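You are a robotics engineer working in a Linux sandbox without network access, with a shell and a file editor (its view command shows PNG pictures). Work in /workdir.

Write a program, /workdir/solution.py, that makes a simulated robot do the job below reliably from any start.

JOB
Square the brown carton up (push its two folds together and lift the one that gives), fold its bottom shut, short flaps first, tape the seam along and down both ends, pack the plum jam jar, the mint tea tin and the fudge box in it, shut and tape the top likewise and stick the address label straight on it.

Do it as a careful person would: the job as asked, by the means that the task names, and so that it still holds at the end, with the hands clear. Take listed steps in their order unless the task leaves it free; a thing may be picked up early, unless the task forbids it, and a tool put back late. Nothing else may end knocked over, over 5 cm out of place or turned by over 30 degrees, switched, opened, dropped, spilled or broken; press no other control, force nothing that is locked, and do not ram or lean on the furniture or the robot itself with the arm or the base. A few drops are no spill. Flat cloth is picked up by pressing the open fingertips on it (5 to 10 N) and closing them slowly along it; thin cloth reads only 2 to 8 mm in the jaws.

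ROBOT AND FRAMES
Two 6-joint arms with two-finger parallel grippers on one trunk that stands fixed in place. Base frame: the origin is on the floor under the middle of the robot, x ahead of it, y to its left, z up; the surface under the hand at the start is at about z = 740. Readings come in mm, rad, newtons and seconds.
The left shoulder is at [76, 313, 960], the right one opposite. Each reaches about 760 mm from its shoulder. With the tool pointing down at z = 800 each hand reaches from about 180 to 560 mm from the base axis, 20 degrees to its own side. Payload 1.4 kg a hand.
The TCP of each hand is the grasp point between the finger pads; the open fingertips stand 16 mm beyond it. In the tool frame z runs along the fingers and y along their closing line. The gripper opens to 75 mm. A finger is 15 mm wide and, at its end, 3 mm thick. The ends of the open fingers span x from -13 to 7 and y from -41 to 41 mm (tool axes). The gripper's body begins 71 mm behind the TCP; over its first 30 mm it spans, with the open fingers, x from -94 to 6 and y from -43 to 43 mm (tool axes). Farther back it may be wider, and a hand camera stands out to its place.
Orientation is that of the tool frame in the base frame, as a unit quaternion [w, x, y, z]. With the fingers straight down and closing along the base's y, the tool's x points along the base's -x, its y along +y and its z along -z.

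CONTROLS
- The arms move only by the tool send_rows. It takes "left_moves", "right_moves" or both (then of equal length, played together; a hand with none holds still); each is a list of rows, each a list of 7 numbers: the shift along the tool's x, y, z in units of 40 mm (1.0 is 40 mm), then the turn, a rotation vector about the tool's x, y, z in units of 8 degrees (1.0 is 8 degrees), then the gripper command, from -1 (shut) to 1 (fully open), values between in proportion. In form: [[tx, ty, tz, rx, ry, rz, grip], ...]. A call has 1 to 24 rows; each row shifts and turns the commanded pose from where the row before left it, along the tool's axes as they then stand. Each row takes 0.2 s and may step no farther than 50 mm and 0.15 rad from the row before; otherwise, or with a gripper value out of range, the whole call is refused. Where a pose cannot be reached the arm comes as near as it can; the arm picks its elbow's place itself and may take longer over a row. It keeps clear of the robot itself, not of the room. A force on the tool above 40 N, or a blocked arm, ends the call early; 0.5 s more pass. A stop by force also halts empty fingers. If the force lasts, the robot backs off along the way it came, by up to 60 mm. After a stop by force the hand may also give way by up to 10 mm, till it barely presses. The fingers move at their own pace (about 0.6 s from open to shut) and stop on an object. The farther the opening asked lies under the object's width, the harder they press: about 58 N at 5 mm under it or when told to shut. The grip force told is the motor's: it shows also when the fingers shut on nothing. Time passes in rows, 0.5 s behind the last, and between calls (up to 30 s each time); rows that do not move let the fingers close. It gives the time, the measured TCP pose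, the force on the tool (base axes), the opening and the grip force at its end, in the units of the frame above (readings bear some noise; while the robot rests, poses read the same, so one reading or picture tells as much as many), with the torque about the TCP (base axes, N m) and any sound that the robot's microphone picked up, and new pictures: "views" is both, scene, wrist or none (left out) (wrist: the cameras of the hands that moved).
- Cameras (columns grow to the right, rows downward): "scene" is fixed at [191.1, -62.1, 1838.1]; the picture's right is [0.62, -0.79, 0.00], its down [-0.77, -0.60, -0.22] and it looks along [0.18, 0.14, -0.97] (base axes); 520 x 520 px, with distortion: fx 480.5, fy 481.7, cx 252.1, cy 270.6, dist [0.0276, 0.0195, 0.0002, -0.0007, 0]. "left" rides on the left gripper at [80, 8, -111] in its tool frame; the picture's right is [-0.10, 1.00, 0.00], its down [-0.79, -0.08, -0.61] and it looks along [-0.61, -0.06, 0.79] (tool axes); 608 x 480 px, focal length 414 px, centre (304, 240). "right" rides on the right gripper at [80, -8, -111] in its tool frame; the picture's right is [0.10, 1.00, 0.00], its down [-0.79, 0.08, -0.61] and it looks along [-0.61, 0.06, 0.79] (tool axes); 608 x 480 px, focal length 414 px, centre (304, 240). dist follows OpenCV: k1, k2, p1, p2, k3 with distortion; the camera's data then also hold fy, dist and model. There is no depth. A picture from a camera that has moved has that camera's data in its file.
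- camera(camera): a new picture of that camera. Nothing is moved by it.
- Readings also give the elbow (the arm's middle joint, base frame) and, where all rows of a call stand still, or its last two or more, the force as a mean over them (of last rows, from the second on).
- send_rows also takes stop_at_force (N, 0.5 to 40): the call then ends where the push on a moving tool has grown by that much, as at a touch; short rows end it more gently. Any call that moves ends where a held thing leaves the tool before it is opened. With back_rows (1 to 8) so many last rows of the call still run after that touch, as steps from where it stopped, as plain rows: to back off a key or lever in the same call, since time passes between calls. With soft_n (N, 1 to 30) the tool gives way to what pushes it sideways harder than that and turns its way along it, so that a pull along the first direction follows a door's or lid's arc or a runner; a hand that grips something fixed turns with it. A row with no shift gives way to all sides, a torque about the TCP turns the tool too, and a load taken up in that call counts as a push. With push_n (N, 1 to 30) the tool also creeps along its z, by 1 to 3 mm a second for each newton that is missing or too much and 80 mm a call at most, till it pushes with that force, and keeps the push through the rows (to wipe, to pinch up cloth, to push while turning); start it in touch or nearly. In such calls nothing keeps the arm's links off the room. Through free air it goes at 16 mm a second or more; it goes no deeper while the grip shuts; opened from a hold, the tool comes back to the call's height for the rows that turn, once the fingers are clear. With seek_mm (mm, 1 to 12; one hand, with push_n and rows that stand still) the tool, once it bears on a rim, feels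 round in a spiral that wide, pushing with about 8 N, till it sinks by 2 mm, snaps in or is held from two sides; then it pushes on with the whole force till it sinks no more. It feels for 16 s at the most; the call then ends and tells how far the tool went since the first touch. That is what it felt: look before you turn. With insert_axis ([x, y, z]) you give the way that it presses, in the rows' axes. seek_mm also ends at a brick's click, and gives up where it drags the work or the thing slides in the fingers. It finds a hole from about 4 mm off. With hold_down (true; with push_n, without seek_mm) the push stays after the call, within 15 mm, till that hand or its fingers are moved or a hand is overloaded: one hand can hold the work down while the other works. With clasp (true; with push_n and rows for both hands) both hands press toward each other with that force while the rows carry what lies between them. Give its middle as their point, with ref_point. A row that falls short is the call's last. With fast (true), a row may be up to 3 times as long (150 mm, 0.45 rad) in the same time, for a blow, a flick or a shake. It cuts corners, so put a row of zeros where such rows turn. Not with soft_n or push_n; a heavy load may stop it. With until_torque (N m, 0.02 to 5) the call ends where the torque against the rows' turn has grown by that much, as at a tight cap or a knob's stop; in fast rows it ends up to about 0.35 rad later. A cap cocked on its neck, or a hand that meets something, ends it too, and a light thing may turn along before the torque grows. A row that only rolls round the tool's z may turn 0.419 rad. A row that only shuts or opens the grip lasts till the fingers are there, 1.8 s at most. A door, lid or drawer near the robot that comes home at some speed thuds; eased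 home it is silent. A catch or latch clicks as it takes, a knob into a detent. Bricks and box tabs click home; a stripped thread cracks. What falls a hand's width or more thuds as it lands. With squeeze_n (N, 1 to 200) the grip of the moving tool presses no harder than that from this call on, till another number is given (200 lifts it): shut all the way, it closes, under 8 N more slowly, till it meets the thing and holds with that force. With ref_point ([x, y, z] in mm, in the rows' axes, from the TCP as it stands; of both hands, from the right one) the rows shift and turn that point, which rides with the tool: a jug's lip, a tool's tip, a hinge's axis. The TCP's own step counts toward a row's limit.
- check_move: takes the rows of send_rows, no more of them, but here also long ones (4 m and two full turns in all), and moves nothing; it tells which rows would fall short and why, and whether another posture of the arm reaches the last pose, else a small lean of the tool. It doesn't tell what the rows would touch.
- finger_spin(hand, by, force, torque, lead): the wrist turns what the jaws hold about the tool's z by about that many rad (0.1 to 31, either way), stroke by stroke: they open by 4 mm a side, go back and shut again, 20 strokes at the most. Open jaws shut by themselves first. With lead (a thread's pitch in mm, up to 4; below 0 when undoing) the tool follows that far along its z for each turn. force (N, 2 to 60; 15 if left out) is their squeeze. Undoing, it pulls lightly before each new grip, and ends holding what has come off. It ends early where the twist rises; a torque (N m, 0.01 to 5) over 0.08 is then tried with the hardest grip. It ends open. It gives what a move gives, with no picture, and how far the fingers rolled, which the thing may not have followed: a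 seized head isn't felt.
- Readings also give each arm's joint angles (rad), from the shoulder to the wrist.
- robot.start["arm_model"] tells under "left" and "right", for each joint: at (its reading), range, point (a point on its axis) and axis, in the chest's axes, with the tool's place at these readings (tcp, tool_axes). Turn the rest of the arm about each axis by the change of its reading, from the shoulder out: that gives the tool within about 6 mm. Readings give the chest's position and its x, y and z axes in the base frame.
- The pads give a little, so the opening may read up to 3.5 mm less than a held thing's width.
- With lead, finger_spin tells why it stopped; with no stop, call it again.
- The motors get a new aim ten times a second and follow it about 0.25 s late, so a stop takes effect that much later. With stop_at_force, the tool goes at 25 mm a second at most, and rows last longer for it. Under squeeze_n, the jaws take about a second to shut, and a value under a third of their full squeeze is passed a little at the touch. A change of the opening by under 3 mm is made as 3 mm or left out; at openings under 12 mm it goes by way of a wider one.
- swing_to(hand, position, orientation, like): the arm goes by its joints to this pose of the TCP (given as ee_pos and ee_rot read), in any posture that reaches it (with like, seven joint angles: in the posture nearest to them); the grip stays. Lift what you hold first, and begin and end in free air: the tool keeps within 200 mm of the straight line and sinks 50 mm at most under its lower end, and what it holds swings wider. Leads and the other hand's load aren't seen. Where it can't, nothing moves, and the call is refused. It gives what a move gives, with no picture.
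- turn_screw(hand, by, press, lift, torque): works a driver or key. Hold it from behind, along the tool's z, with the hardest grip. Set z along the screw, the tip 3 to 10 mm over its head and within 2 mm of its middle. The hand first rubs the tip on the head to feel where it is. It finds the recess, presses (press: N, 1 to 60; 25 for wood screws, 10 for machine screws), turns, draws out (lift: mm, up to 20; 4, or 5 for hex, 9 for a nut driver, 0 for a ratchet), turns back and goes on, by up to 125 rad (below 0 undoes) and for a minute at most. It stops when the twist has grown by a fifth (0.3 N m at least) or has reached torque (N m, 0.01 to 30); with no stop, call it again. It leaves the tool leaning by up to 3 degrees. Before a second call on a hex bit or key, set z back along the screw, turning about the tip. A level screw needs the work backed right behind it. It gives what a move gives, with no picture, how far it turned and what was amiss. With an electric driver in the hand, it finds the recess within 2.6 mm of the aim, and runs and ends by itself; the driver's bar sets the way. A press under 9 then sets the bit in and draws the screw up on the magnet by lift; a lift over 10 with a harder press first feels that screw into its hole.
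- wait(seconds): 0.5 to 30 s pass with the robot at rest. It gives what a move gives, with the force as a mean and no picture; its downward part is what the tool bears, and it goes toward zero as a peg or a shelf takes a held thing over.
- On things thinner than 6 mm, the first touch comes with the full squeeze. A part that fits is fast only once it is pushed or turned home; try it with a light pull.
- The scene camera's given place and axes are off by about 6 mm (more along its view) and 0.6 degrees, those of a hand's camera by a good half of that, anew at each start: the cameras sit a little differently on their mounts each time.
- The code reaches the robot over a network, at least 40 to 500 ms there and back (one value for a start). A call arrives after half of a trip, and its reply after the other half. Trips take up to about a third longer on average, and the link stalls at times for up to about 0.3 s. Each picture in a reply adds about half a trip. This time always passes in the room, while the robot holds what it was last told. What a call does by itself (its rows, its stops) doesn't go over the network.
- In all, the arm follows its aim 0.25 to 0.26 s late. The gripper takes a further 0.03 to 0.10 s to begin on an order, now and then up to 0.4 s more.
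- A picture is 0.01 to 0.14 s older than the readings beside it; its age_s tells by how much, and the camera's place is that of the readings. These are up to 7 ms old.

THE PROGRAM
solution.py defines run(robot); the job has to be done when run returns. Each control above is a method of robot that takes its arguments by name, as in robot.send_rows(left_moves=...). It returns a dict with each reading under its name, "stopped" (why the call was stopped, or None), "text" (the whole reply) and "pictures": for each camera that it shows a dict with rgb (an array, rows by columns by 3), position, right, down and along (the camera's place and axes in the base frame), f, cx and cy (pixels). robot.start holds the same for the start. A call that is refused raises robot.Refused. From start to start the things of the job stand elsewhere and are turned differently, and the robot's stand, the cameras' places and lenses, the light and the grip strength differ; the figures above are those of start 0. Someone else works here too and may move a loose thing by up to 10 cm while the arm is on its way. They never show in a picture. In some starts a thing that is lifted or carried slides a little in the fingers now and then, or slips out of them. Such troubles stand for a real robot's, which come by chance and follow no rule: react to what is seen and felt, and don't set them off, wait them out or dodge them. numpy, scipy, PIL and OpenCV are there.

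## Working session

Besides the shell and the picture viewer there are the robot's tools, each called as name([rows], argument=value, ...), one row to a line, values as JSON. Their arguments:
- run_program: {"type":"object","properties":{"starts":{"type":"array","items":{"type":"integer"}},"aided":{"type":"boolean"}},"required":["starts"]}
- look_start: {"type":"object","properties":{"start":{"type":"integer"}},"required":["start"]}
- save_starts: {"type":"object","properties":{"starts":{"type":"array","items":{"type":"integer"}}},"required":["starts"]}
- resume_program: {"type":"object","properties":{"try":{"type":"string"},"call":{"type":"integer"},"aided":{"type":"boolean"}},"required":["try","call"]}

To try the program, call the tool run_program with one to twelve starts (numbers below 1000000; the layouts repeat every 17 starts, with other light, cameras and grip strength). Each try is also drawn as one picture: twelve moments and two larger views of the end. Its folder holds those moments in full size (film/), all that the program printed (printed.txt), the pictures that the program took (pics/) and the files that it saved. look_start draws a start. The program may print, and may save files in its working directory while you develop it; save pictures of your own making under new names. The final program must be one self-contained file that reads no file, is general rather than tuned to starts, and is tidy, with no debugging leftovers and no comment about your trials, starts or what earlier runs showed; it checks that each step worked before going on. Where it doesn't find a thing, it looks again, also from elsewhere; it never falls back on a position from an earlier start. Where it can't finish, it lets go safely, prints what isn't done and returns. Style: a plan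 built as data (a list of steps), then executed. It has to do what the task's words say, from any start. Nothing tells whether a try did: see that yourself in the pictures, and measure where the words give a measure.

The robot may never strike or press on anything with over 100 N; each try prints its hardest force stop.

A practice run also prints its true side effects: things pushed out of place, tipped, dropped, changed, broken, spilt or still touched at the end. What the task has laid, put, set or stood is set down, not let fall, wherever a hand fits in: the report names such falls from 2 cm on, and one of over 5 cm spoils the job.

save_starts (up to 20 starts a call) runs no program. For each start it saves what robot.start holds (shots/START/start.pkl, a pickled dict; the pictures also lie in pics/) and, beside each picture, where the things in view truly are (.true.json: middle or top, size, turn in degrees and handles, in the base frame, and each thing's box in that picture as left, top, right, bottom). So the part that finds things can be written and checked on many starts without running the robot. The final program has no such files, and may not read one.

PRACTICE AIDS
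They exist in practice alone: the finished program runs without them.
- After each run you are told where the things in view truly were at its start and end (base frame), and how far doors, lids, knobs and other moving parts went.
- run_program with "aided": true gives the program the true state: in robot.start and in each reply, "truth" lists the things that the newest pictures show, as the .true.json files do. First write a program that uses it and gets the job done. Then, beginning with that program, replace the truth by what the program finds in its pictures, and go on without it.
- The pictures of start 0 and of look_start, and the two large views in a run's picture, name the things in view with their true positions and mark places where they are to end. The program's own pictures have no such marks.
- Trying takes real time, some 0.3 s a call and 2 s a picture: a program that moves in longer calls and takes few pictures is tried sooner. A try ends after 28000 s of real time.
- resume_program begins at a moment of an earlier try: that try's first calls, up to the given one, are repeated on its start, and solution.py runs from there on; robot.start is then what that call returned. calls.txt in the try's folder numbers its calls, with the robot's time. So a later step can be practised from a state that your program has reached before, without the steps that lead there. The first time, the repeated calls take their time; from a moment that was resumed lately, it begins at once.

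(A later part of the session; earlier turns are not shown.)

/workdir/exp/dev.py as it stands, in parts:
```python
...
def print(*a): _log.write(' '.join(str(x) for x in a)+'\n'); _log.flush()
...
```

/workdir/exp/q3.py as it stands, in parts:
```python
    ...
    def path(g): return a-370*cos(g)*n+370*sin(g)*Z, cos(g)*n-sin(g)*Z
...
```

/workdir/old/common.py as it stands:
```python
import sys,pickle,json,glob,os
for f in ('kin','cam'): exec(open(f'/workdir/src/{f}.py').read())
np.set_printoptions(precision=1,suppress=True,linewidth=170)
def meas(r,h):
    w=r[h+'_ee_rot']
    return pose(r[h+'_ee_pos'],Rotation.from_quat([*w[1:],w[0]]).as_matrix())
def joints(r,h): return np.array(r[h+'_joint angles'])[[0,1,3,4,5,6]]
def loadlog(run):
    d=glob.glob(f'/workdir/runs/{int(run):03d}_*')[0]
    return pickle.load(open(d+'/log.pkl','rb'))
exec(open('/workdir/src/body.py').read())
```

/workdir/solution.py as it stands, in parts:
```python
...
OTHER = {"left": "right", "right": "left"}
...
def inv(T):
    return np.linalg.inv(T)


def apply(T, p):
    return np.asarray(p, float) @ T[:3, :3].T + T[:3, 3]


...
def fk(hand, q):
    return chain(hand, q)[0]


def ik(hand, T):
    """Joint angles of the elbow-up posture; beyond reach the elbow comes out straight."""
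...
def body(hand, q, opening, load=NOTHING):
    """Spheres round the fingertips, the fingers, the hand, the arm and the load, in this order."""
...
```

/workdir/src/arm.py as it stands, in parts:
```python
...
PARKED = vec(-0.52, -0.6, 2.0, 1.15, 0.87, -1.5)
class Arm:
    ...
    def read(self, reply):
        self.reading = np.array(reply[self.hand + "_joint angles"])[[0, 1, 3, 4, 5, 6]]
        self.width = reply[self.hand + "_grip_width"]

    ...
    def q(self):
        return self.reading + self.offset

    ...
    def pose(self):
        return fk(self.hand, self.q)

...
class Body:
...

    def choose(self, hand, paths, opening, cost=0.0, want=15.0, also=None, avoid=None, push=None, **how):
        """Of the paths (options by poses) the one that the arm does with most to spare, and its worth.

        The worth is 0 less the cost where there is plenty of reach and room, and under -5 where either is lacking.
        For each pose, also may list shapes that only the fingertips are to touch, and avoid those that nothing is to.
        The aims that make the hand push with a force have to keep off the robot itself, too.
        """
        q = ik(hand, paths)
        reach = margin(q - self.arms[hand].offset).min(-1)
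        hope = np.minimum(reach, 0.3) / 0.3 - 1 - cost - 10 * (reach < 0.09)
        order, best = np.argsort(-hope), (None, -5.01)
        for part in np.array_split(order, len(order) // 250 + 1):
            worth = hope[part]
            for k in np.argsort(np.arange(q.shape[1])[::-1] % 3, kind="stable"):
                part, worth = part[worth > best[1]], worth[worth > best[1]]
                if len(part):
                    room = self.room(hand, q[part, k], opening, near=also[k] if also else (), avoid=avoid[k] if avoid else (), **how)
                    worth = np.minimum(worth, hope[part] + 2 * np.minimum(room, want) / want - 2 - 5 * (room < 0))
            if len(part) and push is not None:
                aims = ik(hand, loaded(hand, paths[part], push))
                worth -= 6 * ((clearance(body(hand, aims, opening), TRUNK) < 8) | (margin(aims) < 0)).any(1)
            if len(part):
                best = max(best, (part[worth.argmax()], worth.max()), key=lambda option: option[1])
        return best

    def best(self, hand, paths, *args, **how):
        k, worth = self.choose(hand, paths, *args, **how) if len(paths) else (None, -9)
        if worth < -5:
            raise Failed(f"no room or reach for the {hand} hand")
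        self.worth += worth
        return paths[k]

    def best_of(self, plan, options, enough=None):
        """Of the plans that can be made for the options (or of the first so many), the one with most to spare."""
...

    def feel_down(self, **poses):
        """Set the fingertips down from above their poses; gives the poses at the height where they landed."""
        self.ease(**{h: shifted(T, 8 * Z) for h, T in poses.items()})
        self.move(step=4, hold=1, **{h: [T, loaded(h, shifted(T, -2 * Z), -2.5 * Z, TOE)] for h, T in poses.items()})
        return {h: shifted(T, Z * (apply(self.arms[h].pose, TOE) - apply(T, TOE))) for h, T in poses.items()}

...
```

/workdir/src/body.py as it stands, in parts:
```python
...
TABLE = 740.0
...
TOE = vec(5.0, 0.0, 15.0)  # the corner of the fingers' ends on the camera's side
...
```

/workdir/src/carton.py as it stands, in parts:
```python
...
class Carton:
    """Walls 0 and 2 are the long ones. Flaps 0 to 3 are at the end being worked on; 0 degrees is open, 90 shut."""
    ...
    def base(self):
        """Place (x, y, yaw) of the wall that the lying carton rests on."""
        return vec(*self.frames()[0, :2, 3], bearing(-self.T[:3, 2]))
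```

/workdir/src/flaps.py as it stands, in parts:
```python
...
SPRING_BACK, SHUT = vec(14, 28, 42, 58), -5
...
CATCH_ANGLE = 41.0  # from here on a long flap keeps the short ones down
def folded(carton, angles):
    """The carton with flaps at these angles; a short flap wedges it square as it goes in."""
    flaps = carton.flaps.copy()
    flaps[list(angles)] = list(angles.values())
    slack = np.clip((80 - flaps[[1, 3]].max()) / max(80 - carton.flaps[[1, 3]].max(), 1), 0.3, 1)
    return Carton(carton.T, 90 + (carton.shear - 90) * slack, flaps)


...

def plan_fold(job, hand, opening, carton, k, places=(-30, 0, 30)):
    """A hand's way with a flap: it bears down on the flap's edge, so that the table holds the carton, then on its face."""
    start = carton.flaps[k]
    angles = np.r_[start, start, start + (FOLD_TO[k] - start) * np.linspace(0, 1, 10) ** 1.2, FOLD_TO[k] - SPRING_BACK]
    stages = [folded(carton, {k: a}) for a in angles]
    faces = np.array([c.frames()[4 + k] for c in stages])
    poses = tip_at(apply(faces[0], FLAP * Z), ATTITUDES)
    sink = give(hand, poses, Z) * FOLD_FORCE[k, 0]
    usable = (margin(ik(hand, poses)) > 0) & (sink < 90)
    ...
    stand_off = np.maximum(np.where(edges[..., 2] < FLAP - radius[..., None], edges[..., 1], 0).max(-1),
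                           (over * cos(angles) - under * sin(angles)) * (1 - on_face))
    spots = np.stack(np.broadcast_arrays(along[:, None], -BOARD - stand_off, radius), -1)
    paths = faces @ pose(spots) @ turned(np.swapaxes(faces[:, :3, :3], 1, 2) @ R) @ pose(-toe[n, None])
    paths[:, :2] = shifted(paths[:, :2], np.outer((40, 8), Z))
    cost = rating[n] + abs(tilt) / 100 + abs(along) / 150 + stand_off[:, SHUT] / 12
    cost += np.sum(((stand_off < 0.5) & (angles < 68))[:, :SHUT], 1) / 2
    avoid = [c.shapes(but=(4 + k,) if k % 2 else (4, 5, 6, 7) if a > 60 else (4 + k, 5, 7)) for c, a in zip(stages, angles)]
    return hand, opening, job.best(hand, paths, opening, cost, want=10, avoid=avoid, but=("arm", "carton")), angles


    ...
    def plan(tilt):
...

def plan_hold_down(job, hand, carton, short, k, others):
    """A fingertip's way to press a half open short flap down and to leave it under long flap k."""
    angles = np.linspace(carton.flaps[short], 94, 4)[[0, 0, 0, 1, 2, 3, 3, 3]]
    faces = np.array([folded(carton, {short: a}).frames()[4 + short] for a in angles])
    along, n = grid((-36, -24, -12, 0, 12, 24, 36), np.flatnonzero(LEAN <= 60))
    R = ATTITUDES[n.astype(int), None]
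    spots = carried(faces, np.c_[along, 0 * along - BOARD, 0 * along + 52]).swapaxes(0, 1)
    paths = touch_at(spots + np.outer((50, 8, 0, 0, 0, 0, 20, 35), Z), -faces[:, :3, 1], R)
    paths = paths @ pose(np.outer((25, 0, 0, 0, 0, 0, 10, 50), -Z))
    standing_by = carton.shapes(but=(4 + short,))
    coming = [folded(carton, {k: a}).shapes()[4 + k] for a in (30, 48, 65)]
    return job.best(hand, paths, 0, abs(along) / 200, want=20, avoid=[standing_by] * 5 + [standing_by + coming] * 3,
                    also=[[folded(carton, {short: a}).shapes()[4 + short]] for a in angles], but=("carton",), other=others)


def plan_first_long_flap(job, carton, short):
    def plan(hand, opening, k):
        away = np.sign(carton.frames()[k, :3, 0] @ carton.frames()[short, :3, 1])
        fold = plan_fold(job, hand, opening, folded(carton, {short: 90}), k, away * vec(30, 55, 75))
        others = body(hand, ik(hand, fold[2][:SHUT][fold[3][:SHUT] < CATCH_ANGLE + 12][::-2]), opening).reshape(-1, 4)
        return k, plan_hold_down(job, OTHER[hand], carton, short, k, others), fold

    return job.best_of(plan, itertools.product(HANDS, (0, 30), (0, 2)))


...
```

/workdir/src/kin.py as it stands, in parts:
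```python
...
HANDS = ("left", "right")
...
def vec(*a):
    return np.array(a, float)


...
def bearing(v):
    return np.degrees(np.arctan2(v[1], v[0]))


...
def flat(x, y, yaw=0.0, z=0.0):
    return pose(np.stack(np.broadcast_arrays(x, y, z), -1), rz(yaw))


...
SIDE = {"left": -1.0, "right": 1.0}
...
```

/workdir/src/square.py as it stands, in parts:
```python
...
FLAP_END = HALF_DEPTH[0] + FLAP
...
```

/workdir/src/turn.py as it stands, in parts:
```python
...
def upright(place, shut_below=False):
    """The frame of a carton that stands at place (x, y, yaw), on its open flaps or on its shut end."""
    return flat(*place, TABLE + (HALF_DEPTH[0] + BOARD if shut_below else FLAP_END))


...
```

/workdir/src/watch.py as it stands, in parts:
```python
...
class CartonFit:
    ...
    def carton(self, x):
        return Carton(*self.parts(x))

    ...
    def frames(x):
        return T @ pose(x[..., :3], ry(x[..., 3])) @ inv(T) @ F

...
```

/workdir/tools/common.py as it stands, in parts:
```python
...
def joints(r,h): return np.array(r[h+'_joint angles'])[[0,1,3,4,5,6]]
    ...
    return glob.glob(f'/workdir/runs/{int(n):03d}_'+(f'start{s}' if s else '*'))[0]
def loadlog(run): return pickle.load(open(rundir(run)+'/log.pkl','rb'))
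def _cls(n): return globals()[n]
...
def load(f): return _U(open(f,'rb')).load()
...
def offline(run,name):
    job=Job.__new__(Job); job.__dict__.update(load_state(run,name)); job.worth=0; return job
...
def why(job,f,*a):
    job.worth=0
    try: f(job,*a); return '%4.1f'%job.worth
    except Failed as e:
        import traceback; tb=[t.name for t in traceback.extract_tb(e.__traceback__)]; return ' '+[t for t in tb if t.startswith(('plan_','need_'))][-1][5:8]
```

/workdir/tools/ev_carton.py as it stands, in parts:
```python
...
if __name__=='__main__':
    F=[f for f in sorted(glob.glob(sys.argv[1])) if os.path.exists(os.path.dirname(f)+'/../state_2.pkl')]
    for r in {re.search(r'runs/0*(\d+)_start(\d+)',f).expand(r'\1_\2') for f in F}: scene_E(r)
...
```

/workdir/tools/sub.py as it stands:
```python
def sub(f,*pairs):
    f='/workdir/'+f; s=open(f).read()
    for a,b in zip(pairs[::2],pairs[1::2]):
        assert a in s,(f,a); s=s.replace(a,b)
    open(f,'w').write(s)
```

```bash
cd /workdir && for d in runs/096*; do echo "## ${d: -3}"; grep -v "^== mark" $d/out.txt | grep -B1 -E "trouble|GAVE|Error|STOP|NOTE| err " | grep -v "^--$" | cut -c1-135 | awk '!s[$0]++' | tail -n 9; done
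```

```text
## 119
     141 [450 -94 777] y-90 sh26 [3 1 2 0] | err 5 3° sh3 fl[2 1 0 0]
-- 5 set the carton square
  STOP 175 stopped in row 24 (left hand): the arm was blocked; the commanded pose is now the measured one
trouble as I set the carton square: stopped in row 24 (left hand): the arm was blocked; the commanded pose is now the measured one
-- 8 crease the bottom's near short flap
  STOP 233 stopped in row 4 (left hand): the held thing left the tool; the commanded pose is now the measured one
-- 10 fold the bottom's first long flap
trouble as I fold the bottom's first long flap: no room or reach for the hands
GAVE UP no room or reach for the hands
## 120
     92 [403 -9 750] y-90 sh5 [4 0 9 0] | err 6 0° sh3 fl[4 0 9 0]
     114 [403 -10 750] y-90 sh5 [ 4 0 11 -1] | err 6 1° sh3 fl[ 4 0 11 -1]
  NOTE 115 left hand out of reach, approached as far as the arm can: row 9 (row 9: the arm would meet the robot's body; short by 5.0 mm
  NOTE 121 left hand out of reach, approached as far as the arm can: row 6 (row 6: the arm would meet the robot's body; short by 6.0 mm
trouble as I lift the fold that gives: the arm fell short of its way
  NOTE 122 left hand out of reach, approached as far as the arm can: row 1 (row 1: the arm would meet the robot's body; short by 13.0 m
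     134 [403 -10 750] y-90 sh5 [ 5 0 12 -1] | err 6 1° sh3 fl[ 5 0 12 -1]
     156 [403 -9 750] y-90 sh5 [ 5 0 12 -1] | err 6 1° sh3 fl[ 5 0 12 -1]
GAVE UP the fingertip missed the lower flap's rim
## 121
-- 3 lift the fold that gives
     97 [421 -22 763] y-90 sh15 [ 2 2 -2 -3] | err 4 0° sh0 fl[ 2 2 -4 -3]
-- 4 push the folds together
     122 [429 8 802] y-90 sh52 [ 2 0 -1 -1] | err 4 1° sh1 fl[ 2 1 -3 -1]
-- 8 crease the bottom's near short flap
  STOP 187 stopped in row 4 (left hand): the held thing left the tool; the commanded pose is now the measured one
-- 10 fold the bottom's first long flap
trouble as I fold the bottom's first long flap: no room or reach for the hands
GAVE UP no room or reach for the hands
## 122
-- 1 find the things
     48 locate tray True [530.  301.7  -1.9] err [-6.   1.7  0.1]
     48 locate plum jam jar True [585.6 256.7  -0. ] err [-4.4 -1.3  0. ]
-- 8 crease the bottom's near short flap
  STOP 173 stopped in row 4 (left hand): the held thing left the tool; the commanded pose is now the measured one
-- 10 fold the bottom's first long flap
trouble as I fold the bottom's first long flap: no room or reach for the hands
GAVE UP no room or reach for the hands
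## 123
-- 3 lift the fold that gives
     113 [392 29 764] y-90 sh16 [ 0 -6 0 -2] | err 1 0° sh-0 fl[ 0 -6 0 -3]
-- 6 stand the carton bottom up
     181 [434 21 866] y-12 sh84 [-2 7 2 0] | err 2 1° sh-1 fl[-1 6 1 0]
-- 7 fold the bottom's near short flap
     197 [437 21 866] y-13 sh87 [-2 7 1 53] | err 1 1° sh-1 fl[0 6 0 0]
-- 10 fold the bottom's first long flap
trouble as I fold the bottom's first long flap: no room or reach for the hands
GAVE UP no room or reach for the hands
## 124
-- 16 turn the carton open end up
     360 [465 66 796] y-15 sh90 [0 2 0 1] | err 4 0° sh-0 fl[0 2 0 0]
-- 18 pack the fudge box
trouble as I pack the fudge box: no room or reach for the hands
     374 [465 66 796] y-15 sh90 [0 2 0 1] | err 4 0° sh-1 fl[0 2 0 0]
     388 [465 65 796] y-15 sh89 [0 3 0 1] | err 4 0° sh-1 fl[0 3 0 0]
     402 [465 66 796] y-15 sh90 [0 2 0 1] | err 4 0° sh-0 fl[0 2 0 0]
     416 [465 66 796] y-15 sh90 [0 2 0 1] | err 4 0° sh-0 fl[0 2 0 0]
GAVE UP no room or reach for the hands
## 125
     565 locate plum jam jar False [541.6 471.1   0. ] err [ 23.6 188.1  -0. ]
     567 locate plum jam jar True [541.4 471.5   0. ] err [ 23.4 188.5  -0. ]
     569 see_near plum jam jar False [541.4 471.5   0. ] err [ 23.4 188.5  -0. ]
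     574 locate plum jam jar False [541.4 471.5   0. ] err [ 23.4 188.5  -0. ]
     578 locate plum jam jar False [541.4 471.5   0. ] err [ 23.4 188.5  -0. ]
     581 locate plum jam jar False [541.4 471.5   0. ] err [ 23.4 188.5  -0. ]
     583 locate plum jam jar True [540.1 474.6  -0. ] err [ 22.1 191.6  -0. ]
     591 [450 50 796] y-12 sh91 [-1 2 3 2] | err 5 0° sh1 fl[-2 2 2 1]
GAVE UP the plum jam jar does not stay in its place
## 127
-- 4 push the folds together
     122 [417 21 802] y-90 sh52 [-1 1 -1 3] | err 4 0° sh-0 fl[-1 1 -1 2]
-- 7 fold the bottom's near short flap
     179 [446 -6 866] y-14 sh88 [-1 2 0 45] | err 2 1° sh0 fl[ 0 1 0 -6]
-- 9 fold the bottom's far short flap
     212 [443 1 866] y-10 sh88 [-3 53 1 93] | err 4 0° sh-0 fl[-2 0 1 7]
-- 10 fold the bottom's first long flap
trouble as I fold the bottom's first long flap: no room or reach for the hands
GAVE UP no room or reach for the hands
## 128
-- 1 find the things
     48 locate tray True [494.8 424.9 -78. ] err [-4.2 -1.1 -0. ]
-- 8 crease the bottom's near short flap
  STOP 187 stopped in row 4 (left hand): the held thing left the tool; the commanded pose is now the measured one
-- 10 fold the bottom's first long flap
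trouble as I fold the bottom's first long flap: no room or reach for the hands
GAVE UP no room or reach for the hands
## 130
     90 locate carton False None err 
     93 locate carton False None err 
     95 locate carton False None err 
     97 locate carton False None err 
     99 locate carton False None err 
     101 locate carton False None err 
     104 locate carton False None err 
     106 locate carton False None err 
GAVE UP the carton is not to be found
## 132
     128 locate carton False None err 
     130 locate carton False None err 
     132 locate carton False None err 
     134 locate carton False None err 
     136 locate carton False None err 
     138 locate carton False None err 
     140 locate carton False None err 
     142 locate carton False None err 
GAVE UP the carton is not to be found
## 133
     48 locate fudge box True [526.7 415.6  88.2] err [-4.3  0.6 -0.8]
     48 locate plum jam jar True [437.7 365.9   0. ] err [-4.3 -0.1 -0. ]
-- 2 draw the flat carton within reach
     71 [391 56 746] y-90 sh2 [ 1 0 -3 -4] | err 4 0° sh0 fl[ 1 0 -3 -4]
-- 3 lift the fold that gives
     98 [397 61 760] y-90 sh13 [ 1 7 -3 -2] | err 4 0° sh0 fl[ 1 7 -3 -3]
-- 5 set the carton square
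trouble as I set the carton square: no room or reach for the left hand
GAVE UP no room or reach for the left hand
```

```bash
cd /workdir && cat > /tmp/a.py <<'E'
exec(open('/workdir/tools/common.py').read())
for s in (119,121,122,123,127,128):
    job=offline(f'96_{s}','10'); c=job.carton; o=[]
    for name,cc in (('seen',c),('sh90',Carton(c.T,90,c.flaps)),('long0',Carton(c.T,c.shear,c.flaps*(0,1,0,1,1,1,1,1))),('near87',Carton(c.T,c.shear,[*c.flaps[:3],87,0,0,0,0]))):
        o.append(name+why(job,plan_first_long_flap,cc,1))
    print(s,c.T[:3,3],round(bearing(c.T[:,0])),round(c.shear),c.flaps[:4],o)
    print('    ',[(h[0],op,k,why(job,plan_fold,h,op,folded(c,{1:90}),k,np.sign(c.frames()[k,:3,0]@c.frames()[1,:3,1])*vec(30,55,75))) for h in HANDS for op in (0,30) for k in (0,2)])
E
OMP_NUM_THREADS=1 python3 /tmp/a.py
```

```text
119 [427.3  -6.4 866.5] -14 87 [-4.1 51.7 -0.7 85.8] ['seen fir', 'sh90 fir', 'long0 fir', 'near87 fir']
     [('l', 0, 0, '-1.0'), ('l', 0, 2, '-0.7'), ('l', 30, 0, '-0.9'), ('l', 30, 2, '-0.7'), ('r', 0, 0, '-0.7'), ('r', 0, 2, '-1.0'), ('r', 30, 0, '-0.7'), ('r', 30, 2, '-0.8')]
121 [432.2  -6.4 866.5] -12 88 [-1.  53.6 -1.3 89.3] ['seen fir', 'sh90-2.7', 'long0 fir', 'near87 fir']
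     [('l', 0, 0, '-1.0'), ('l', 0, 2, '-0.7'), ('l', 30, 0, '-0.9'), ('l', 30, 2, '-0.7'), ('r', 0, 0, '-0.7'), ('r', 0, 2, '-1.0'), ('r', 30, 0, '-0.7'), ('r', 30, 2, '-0.8')]
122 [450.6  22.9 866.5] -10 88 [-1.4 54.9  0.2 89. ] ['seen fir', 'sh90 fir', 'long0 fir', 'near87 fir']
     [('l', 0, 0, '-1.1'), ('l', 0, 2, '-0.7'), ('l', 30, 0, '-0.9'), ('l', 30, 2, '-0.7'), ('r', 0, 0, '-0.8'), ('r', 0, 2, '-1.1'), ('r', 30, 0, '-0.7'), ('r', 30, 2, '-0.9')]
123 [459.8  14.  866.5] -15 87 [-2.6 53.2  2.2 88.2] ['seen fir', 'sh90 fir', 'long0 fir', 'near87 fir']
     [('l', 0, 0, '-1.1'), ('l', 0, 2, '-0.8'), ('l', 30, 0, '-0.9'), ('l', 30, 2, '-0.7'), ('r', 0, 0, '-0.7'), ('r', 0, 2, '-1.1'), ('r', 30, 0, '-0.7'), ('r', 30, 2, '-0.9')]
127 [443.2   1.3 866.5] -10 88 [-3.5 53.6  1.6 93.8] ['seen fir', 'sh90 fir', 'long0-3.2', 'near87 fir']
     [('l', 0, 0, '-1.0'), ('l', 0, 2, '-0.7'), ('l', 30, 0, '-0.9'), ('l', 30, 2, '-0.7'), ('r', 0, 0, '-0.7'), ('r', 0, 2, '-1.0'), ('r', 30, 0, '-0.7'), ('r', 30, 2, '-0.8')]
128 [438.5  47.7 866.5] -10 88 [-1.  57.1 -1.2 87. ] ['seen fir', 'sh90 fir', 'long0 fir', 'near87 fir']
     [('l', 0, 0, '-1.0'), ('l', 0, 2, '-0.7'), ('l', 30, 0, '-0.8'), ('l', 30, 2, '-0.7'), ('r', 0, 0, '-0.9'), ('r', 0, 2, '-1.1'), ('r', 30, 0, '-0.9'), ('r', 30, 2, '-0.9')]
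```

```bash
cd /workdir && cat > /tmp/a.py <<'E'
exec(open('/workdir/tools/common.py').read())
def parts(job,c,hand,op,k):
    short=1; away=np.sign(c.frames()[k,:3,0]@c.frames()[short,:3,1])
    fold=plan_fold(job,hand,op,folded(c,{short:90}),k,away*vec(30,55,75))
    oth=body(hand,ik(hand,fold[2][:SHUT][fold[3][:SHUT]<CATCH_ANGLE+12][::-2]),op).reshape(-1,4)
    w=fk(hand,ik(hand,fold[2][3])); 
    return why(job,plan_hold_down,OTHER[hand],c,short,k,oth),why(job,plan_hold_down,OTHER[hand],c,short,k,oth+(0,0,2000,0)),apply(inv(c.T),w[:3,3]).round(),(c.T[:3,:3].T@w[:3,2]).round(1),(c.T[:3,:3].T@w[:3,0]).round(1)
for s in (119,122):
    job=offline(f'96_{s}','10'); c=job.carton
    for h in HANDS:
        for op in (0,30):
            for k in (0,2): print(s,h,op,k,*parts(job,c,h,op,k))
E
OMP_NUM_THREADS=1 python3 /tmp/a.py; diff <(sed -n '/def plan_hold_down/,/def press_flap/p' runs/091_start106/solution.py) <(sed -n '/def plan_hold_down/,/def press_flap/p' src/flaps.py) && diff <(sed -n '/    def room/,/    def travel/p' runs/091_start106/solution.py) <(sed -n '/    def room/,/    def travel/p' src/arm.py)
```

```text
119 left 0 0  hol -1.9 [-25. -77. 136.] [-0.  -0.9 -0.5] [-0.9  0.2 -0.4]
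119 left 0 2  hol -1.2 [-35.  74. 135.] [ 0.6  0.6 -0.5] [-0.8  0.3 -0.6]
119 left 30 0  hol -1.9 [-37. -86. 147.] [ 0.4 -0.8 -0.5] [-0.9 -0.1 -0.5]
119 left 30 2  hol -1.2 [-37.  85. 145.] [ 0.6  0.6 -0.5] [-0.8  0.3 -0.6]
119 right 0 0  hol -1.4 [-42. -83. 134.] [ 0.9 -0.3 -0.3] [-0.4 -0.4 -0.8]
119 right 0 2  hol -1.9 [-22.  74. 136.] [-0.2  0.8 -0.5] [-0.9 -0.4 -0.3]
119 right 30 0  hol -1.4 [-40. -91. 146.] [ 0.9 -0.3 -0.3] [-0.4 -0.7 -0.6]
119 right 30 2  hol -1.9 [-29.  79. 148.] [-0.2  0.8 -0.5] [-0.9 -0.4 -0.3]
122 left 0 0  hol -2.1 [-31. -73. 136.] [ 0.4 -0.8 -0.5] [-0.9 -0.1 -0.5]
122 left 0 2  hol -1.3 [-39.  73. 136.] [ 0.7  0.6 -0.3] [-0.5  0.2 -0.8]
122 left 30 0  hol -2.1 [-37. -82. 147.] [ 0.4 -0.8 -0.5] [-0.9 -0.1 -0.5]
122 left 30 2  hol -1.3 [-40.  81. 147.] [ 0.7  0.6 -0.3] [-0.7  0.5 -0.6]
122 right 0 0  hol -1.5 [-41. -79. 135.] [ 0.9 -0.3 -0.3] [-0.5 -0.4 -0.8]
122 right 0 2  hol -1.8 [-23.  72. 136.] [-0.1  0.8 -0.5] [-0.9 -0.3 -0.3]
122 right 30 0  hol -1.5 [-44. -92. 142.] [ 0.9 -0.3 -0.3] [-0.5 -0.4 -0.8]
122 right 30 2  hol -1.8 [-29.  78. 148.] [-0.1  0.9 -0.5] [-0.9 -0.3 -0.3]
```

```bash
cd /workdir && python3 - <<'E'
exec(open('/workdir/tools/sub.py').read())
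sub('src/arm.py','also=None, avoid=None, push=None, **how):','push=None, each=None, **how):',
'For each pose, also may list shapes that only the fingertips are to touch, and avoid those that nothing is to.','What room is to be told stands in how, or in each if it differs from pose to pose.',
'near=also[k] if also else (), avoid=avoid[k] if avoid else (), **how)','**how, **{name: values[k] for name, values in (each or {}).items()})')
import re
for f in ('square','turn','flaps','tape','pack'):
    s=open(f'/workdir/src/{f}.py').read()
    for m in re.finditer(r'(also|avoid)=',s): print(f,s[m.start():m.start()+130].replace('\n','\\n'))
E
```

```text
square also=walls, push=-14 * Z, **BUT_CARTON)\n    return left, *plan_bending(job, carton, FULLY_BENT)\n\n\ndef set_square(job):\n    """The 
turn also=walls, but=("arm", "carton"))), zip(HANDS))\n\n\ndef stand_up(job, place):\n    """Pinch the upper long flap of the bottom and st
turn also=walls, but=("arm", "carton"))\n\n    def pivoting(hand):\n        F = faces(hand)\n        slant, dip, roll = grid(range(-48, 49,
turn also=walls, but=("arm", "carton"))\n\n    def plan(driver):\n        pivot = pivoting(OTHER[driver])\n        return way[-1], driver, 
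flaps avoid=avoid, but=("arm", "carton")), angles\n\n\ndef plan_crease(job, hand, carton, k):\n    """The jaws go down astride a short wall,
flaps avoid=avoid, but=("arm", "carton"))\n\n    return job.best_of(plan, zip(range(-8, 33, 8)))\n\n\ndef plan_hold_down(job, hand, carton, s
flaps avoid=[standing_by] * 5 + [standing_by + coming] * 3,\n                    also=[[folded(carton, {short: a}).shapes()[4 + short]] f
flaps also=[[folded(carton, {short: a}).shapes()[4 + short]] for a in angles], but=("carton",), other=others)\n\n\ndef plan_first_long_flap
flaps also=[c.shapes() for c in (carton, carton, *stages[2:])], other=other,\n                              but=("carton",) if ways else 
tape also=[folded(carton, {0: 90, 2: 90}).shapes()] * 2, but=("carton",),\n                    other=gun_bulk(job, seam, ALONG_TOP[1:], 
pack avoid=[inside] * len(heights), load=NOTHING)\n\n\ndef plan_packing(job, goods, F):\n    """A hand and a grasp with which the goods can
```

```bash
cd /workdir && python3 - <<'E'
exec(open('/workdir/tools/sub.py').read())
sub('src/arm.py','push=None, each=None, **how):','also=(), avoid=(), others=(), push=None, **how):',
'What room is to be told stands in how, or in each if it differs from pose to pose.','For each pose, also may list shapes that only the fingertips are to touch, avoid those that nothing is to,\n        and others where the other arm is then.',
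'''                    room = self.room(hand, q[part, k], opening, **how, **{name: values[k] for name, values in (each or {}).items()})
''','''                    then = {name: values[k] for name, values in dict(near=also, avoid=avoid, other=others).items() if values}
                    room = self.room(hand, q[part, k], opening, **how, **then)
''')
sub('src/flaps.py','places=(-30, 0, 30)):','places=(-30, 0, 30), holder=None):',
'''    return hand, opening, job.best(hand, paths, opening, cost, want=10, avoid=avoid, but=("arm", "carton")), angles
''','''    gone = body(OTHER[hand], PARKED, 0)
    others = [holder if a < CATCH_ANGLE + 10 and holder is not None else gone for a in np.maximum.accumulate(angles)]
    return hand, opening, job.best(hand, paths, opening, cost, want=10, avoid=avoid, others=others, but=("carton",)), angles
''','def plan_hold_down(job, hand, carton, short, k, others):','def plan_hold_down(job, hand, carton, short, k, aside):',
'''    return job.best(hand, paths, 0, abs(along) / 200, want=20,''','''    cost = abs(along) / 200 + aside * (1 - SIDE[hand] * R[:, 0, 1, 2])
    return job.best(hand, paths, 0, cost, want=20,''','but=("carton",), other=others)','but=("arm", "carton"))',
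'''    def plan(hand, opening, k):
        away = np.sign(carton.frames()[k, :3, 0] @ carton.frames()[short, :3, 1])
        fold = plan_fold(job, hand, opening, folded(carton, {short: 90}), k, away * vec(30, 55, 75))
        others = body(hand, ik(hand, fold[2][:SHUT][fold[3][:SHUT] < CATCH_ANGLE + 12][::-2]), opening).reshape(-1, 4)
        return k, plan_hold_down(job, OTHER[hand], carton, short, k, others), fold

    return job.best_of(plan, itertools.product(HANDS, (0, 30), (0, 2)))
''','''    def plan(aside, hand, k):
        hold = plan_hold_down(job, OTHER[hand], carton, short, k, aside)
        holder = body(OTHER[hand], ik(OTHER[hand], hold[[5, 7]]), 0).reshape(-1, 4)
        places = np.sign(carton.frames()[k, :3, 0] @ carton.frames()[short, :3, 1]) * vec(30, 55, 75)
        return k, hold, job.best_of(lambda opening: plan_fold(job, hand, opening, folded(carton, {short: 90}), k, places, holder), zip((0, 30)))

    return job.best_of(plan, itertools.product((0.5, 2, 0), HANDS, (0, 2)), 4)
''')
E
cat > /tmp/a.py <<'E'
exec(open('/workdir/tools/common.py').read())
for s in (119,121,122,123,127,128):
    job=offline(f'96_{s}','10'); c=job.carton; t=time.time(); job.worth=0
    k,hold,fold=plan_first_long_flap(job,c,1); print(s,round(job.worth,1),k,fold[:2],hold[5,:3,2],round(time.time()-t,1))
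job=offline('96_122','10'); rng=np.random.default_rng(0)
for below in (False,True):
  for x in (380,430,480,520):
    print(below,x,[why(job,plan_first_long_flap,Carton(upright((x,y,yaw),below),rng.normal(88,1),np.r_[rng.normal((0,53,0,88),2.5),[90*below]*4]),1) for y,yaw in ((-20,-25),(-20,0),(30,-12),(80,-25),(80,0))])
E
OMP_NUM_THREADS=1 python3 /tmp/a.py
```

```text
119 -2.3 2 ('left', 0) [ 0.4  0.4 -0.9] 3.7
121 -2.6 2 ('left', 0) [ 0.5  0.5 -0.8] 2.5
122 -2.4 2 ('left', 0) [ 0.4  0.4 -0.9] 3.2
123 -2.6 2 ('left', 0) [ 0.5  0.5 -0.8] 2.1
127 -2.2 2 ('left', 30) [ 0.4  0.4 -0.9] 3.3
128 -2.4 0 ('right', 0) [ 0.2 -0.4 -0.9] 2.6
False 380 ['-2.4', '-2.6', '-2.4', '-2.4', '-2.7']
False 430 ['-2.5', '-2.9', '-2.5', '-3.3', '-2.9']
False 480 ['-2.8', '-2.8', '-2.6', '-3.5', '-3.1']
False 520 ['-3.3', '-3.1', '-3.4', '-3.8', '-3.3']
True 380 ['-2.1', '-2.1', '-2.1', '-2.5', '-2.2']
True 430 ['-2.3', '-2.5', '-2.2', '-2.4', '-2.3']
True 480 ['-2.5', '-2.5', '-2.5', '-3.1', '-2.7']
True 520 ['-2.8', '-2.8', '-2.7', '-3.0', '-2.7']
```

```bash
cd /workdir && grep -v "^== mark" runs/096_start119/out.txt | sed -n '/^-- 2/,/^-- 6/p' | cut -c1-120; grep -E "^17[3-6] " runs/096_start119/trace.txt; echo; grep -v "^== mark" runs/096_start125/out.txt | sed -n '/^-- 13/,$p' | cut -c1-140 | head -24
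```

```text
-- 2 draw the flat carton within reach
     71 [ 435 -101 747] y-90 sh3 [-1 3 0 0]
-- 3 lift the fold that gives
trouble as I lift the fold that gives: the fingertip missed the lower flap's rim
     93 [ 437 -102 747] y-90 sh2 [-1 3 0 0]
trouble as I lift the fold that gives: the fingertip missed the lower flap's rim
     115 [ 439 -103 746] y-90 sh2 [-1 4 -1 0]
     141 [450 -94 777] y-90 sh26 [3 1 2 0] | err 5 3° sh3 fl[2 1 0 0]
-- 4 push the folds together
     166 [454 -79 793] y-90 sh41 [ 0 -3 0 0]
-- 5 set the carton square
  STOP 175 stopped in row 24 (left hand): the arm was blocked; the commanded pose is now the measured one
trouble as I set the carton square: stopped in row 24 (left hand): the arm was blocked; the commanded pose is now the me
     188 [488 -1 818] y-90 sh86 [ 0 -1 0 1]
-- 6 stand the carton bottom up
173 bend:1240 t403 r [ 364.1 -238.5 826.6] F[-0.2 -0.1 0.2] w0
174 bend:1244 t409 l [383.5 35.2 744.6] F[ -1.3 -2.5 -12.2] w0 r [ 415.2 -131.7 879. ] F[0.7 1.2 0.4] w0
175 bend:1244 t415 l [390.9 32.1 753.6] F[ -0.8 -2.1 -13.7] w0 r [451.4 -38.8 843. ] F[ 2.2 4. -7.8] w0
176 back_off:2524 t417 l [366.2 66. 774.5] F[ 1.7 -1. 1.1] w0

-- 13 tape the bottom
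     gun [-2.1  3.9 -9.9] err [-0.1 -3.7 -4.6]
  NOTE 325 heard: snap
     334 [437 5 866] y-13 sh89 [90 86 84 99] | err 1 0° sh-0 fl[ 0 -3 -6 9]
-- 14 lay the tape gun down
-- 15 turn the carton on its end
     363 [477 43 854] y-8 sh90 [ 91 85 89 100] | err 1 0° sh0 fl[ 0 -4 0 10]
-- 16 turn the carton open end up
     381 [450 50 796] y-12 sh91 [-1 2 3 2] | err 5 0° sh0 fl[-2 2 3 1]
-- 17 spread flaps that lean in
-- 18 pack the fudge box
  STOP 396 stopped in row 10 (left hand): the held thing left the tool; the commanded pose is now the measured one
trouble as I pack the fudge box: the plum jam jar slipped out of the fingers
     405 [450 48 796] y-12 sh91 [0 3 1 2] | err 4 0° sh1 fl[-1 3 0 1]
     413 see_near plum jam jar False [513.4 403.7  -0. ] err [ -4.6 120.7  -0. ]
     418 locate plum jam jar False [513.4 403.7  -0. ] err [ -4.6 120.7  -0. ]
     422 locate plum jam jar False [513.4 403.7  -0. ] err [ -4.6 120.7  -0. ]
     425 locate plum jam jar False [513.4 403.7  -0. ] err [ -4.6 120.7  -0. ]
     427 locate plum jam jar True [541.5 470.9  -0. ] err [ 23.5 187.9  -0. ]
     429 see_near plum jam jar False [541.5 470.9  -0. ] err [ 23.5 187.9  -0. ]
     434 locate plum jam jar False [541.5 470.9  -0. ] err [ 23.5 187.9  -0. ]
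     438 locate plum jam jar False [541.5 470.9  -0. ] err [ 23.5 187.9  -0. ]
     441 locate plum jam jar False [541.5 470.9  -0. ] err [ 23.5 187.9  -0. ]
     443 locate plum jam jar True [540.5 471.3   0. ] err [ 22.5 188.3  -0. ]
```

```bash
cd /workdir && cat > /tmp/a.py <<'E'
exec(open('/workdir/tools/common.py').read())
for d in sorted(glob.glob(f'/workdir/runs/{sys.argv[1]}*')):
    if not os.path.exists(d+'/state_2.pkl'): continue
    job=offline(d.split('/')[-1].replace('start',''),'2'); L={e['n']:e['r'] for e in pickle.load(open(d+'/log.pkl','rb'))}
    tr=[l.split() for l in open(d+'/trace.txt')]; seen=[(int(f.split('/')[-1][:4]),f) for f in sorted(glob.glob(d+'/data/*_carton.pkl'))]
    for i,t in enumerate(tr):
        if t[1].startswith('feel_down') and tr[i+1][1].startswith('loosen'):
            D=load([f for n,f in seen if n<int(t[0])][-1]); F=inv(flat(*D['found'].base(),TABLE)@pose(-FLAP_END*X)); o=[]
            for u in tr[i:i+8]:
                p=apply(F@fk('left',joints(L[int(u[0])],'left')+job.arms['left'].offset),TOE); o.append('%.0f,%.1f'%(p[0],p[2]))
            T=fk('left',joints(L[int(tr[i][0])],'left')+job.arms['left'].offset)
            print(d[-3:],t[0],' '.join(o[k] for k in (0,4,5,6,7)),'true rim %.1f'%apply(F@flat(*D['true'].base(),TABLE),-FLAP_END*X)[0],'z',(F[:3,:3]@T[:3,2]).round(2),D['found'].base().round())
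E
OMP_NUM_THREADS=1 python3 /tmp/a.py 096
```

```text
119 77 -11,5.3 -6,11.2 4,10.7 1,6.6 -25,54.2 true rim -0.4 z [ 0.5 -0.2 -0.9] [467. -33. -25.]
119 99 -10,5.6 -5,12.4 4,10.1 2,6.6 -24,52.6 true rim -0.6 z [ 0.4 -0.2 -0.9] [470. -35. -26.]
119 121 -10,5.4 -6,11.8 4,9.4 2,6.7 3,7.2 true rim -0.6 z [ 0.5 -0.2 -0.9] [472. -36. -27.]
120 76 -14,-1.0 -5,5.5 4,4.7 -4,-2.2 -24,52.1 true rim 5.2 z [ 0.3 -0.3 -0.9] [429.  61. -21.]
120 98 -14,-1.1 -5,5.6 7,5.4 3,-0.1 -15,52.2 true rim 5.4 z [ 0.3 -0.3 -0.9] [429.  61. -21.]
120 120 -13,-0.6 -74,326.2 -73,323.9 -73,324.3 -73,324.3 true rim 5.8 z [ 0.4 -0.  -0.9] [429.  60. -21.]
120 140 -17,-1.2 -6,5.8 6,4.8 -2,-2.4 -20,52.7 true rim 6.3 z [ 0.3 -0.3 -0.9] [429.  60. -20.]
121 77 -10,3.8 -5,9.3 5,8.8 3,5.5 2,5.5 true rim 4.5 z [ 0.5 -0.2 -0.9] [441.  46. -19.]
122 63 -10,4.0 -7,9.9 5,8.3 4,5.3 4,5.2 true rim 2.8 z [ 0.5 -0.2 -0.9] [464.  23. -24.]
123 93 -12,1.5 -5,7.2 3,6.4 2,3.5 2,3.5 true rim 1.7 z [ 0.3 -0.6 -0.7] [414.  95. -21.]
124 66 -8,6.0 -5,12.7 5,11.8 4,8.1 4,8.1 true rim 1.5 z [ 0.5 -0.2 -0.9] [454. 100.  -0.]
125 63 -11,4.0 -5,9.9 6,10.6 2,4.7 -20,57.5 true rim 2.6 z [ 0.5  0.  -0.9] [435. 175.  -6.]
125 85 -10,3.3 -4,9.6 6,8.5 3,4.9 3,5.0 true rim 2.6 z [ 0.5 -0.  -0.9] [437. 175.  -7.]
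127 77 -9,8.9 -7,14.9 5,15.1 3,11.0 3,10.9 true rim 4.1 z [ 0.4 -0.7 -0.7] [432.  56. -21.]
128 77 -10,4.1 -6,10.1 4,9.1 1,5.6 1,5.6 true rim 1.7 z [ 0.5 -0.2 -0.9] [443. 114. -20.]
133 77 -11,2.2 -6,9.2 4,6.9 2,3.8 2,3.6 true rim 4.4 z [ 0.3  0.  -1. ] [410. 128. -14.]
```

```bash
cd /workdir; cat src/ORDER; wc -l src/*.py; ls exp tools; ls runs | tail -20
```

```text
src/kin.py src/cam.py src/body.py src/arm.py src/calib.py src/fit.py src/carton.py src/survey.py src/square.py
src/gun.py
src/turn.py
src/flaps.py
src/tape.py
src/pack.py
src/label.py
src/find.py
src/see.py src/watch.py src/job.py
   341 src/arm.py
   203 src/body.py
   119 src/calib.py
    59 src/cam.py
    47 src/carton.py
   127 src/find.py
    88 src/fit.py
   212 src/flaps.py
   105 src/gun.py
   238 src/job.py
   227 src/kin.py
    68 src/label.py
   170 src/pack.py
    86 src/see.py
   165 src/square.py
    44 src/survey.py
   110 src/tape.py
   130 src/turn.py
   186 src/watch.py
  2725 total
exp:
aid.py
all.py
base.py
c1.py
chest.py
dev.py
e1.py
e2.py
e3.py
e4.py
e5.py
e6.py
e7.py
e8.py
e9.py
f1.py
g1.py
g2.py
k1.py
k2.py
k3.py
k4.py
l1.py
l2.py
l3.py
l4.py
p1.py
p2.py
p3.py
probe.py
q1.py
q2.py
q3.py
q4.py
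q5.py
q6.py
q7.py
r.py
s1.py
t1.py
t2.py
t3.py
t4.py
tapeaid.py
u1.py
u2.py
u3.py
v1.py

tools:
b
ba.py
build.sh
calcheck.py
common.py
crop.py
dry
ev_carton.py
last
mont.py
o
ortho.py
rel.py
s
short.py
show_carton.py
sub.py
tips.py
truth.pkl
undef.py
091_start112
091_start114
091_start116
092_start0
092_start1
093_start107
094_start107
095_start106
096_start119
096_start120
096_start121
096_start122
096_start123
096_start124
096_start125
096_start127
096_start128
096_start130
096_start132
096_start133
```

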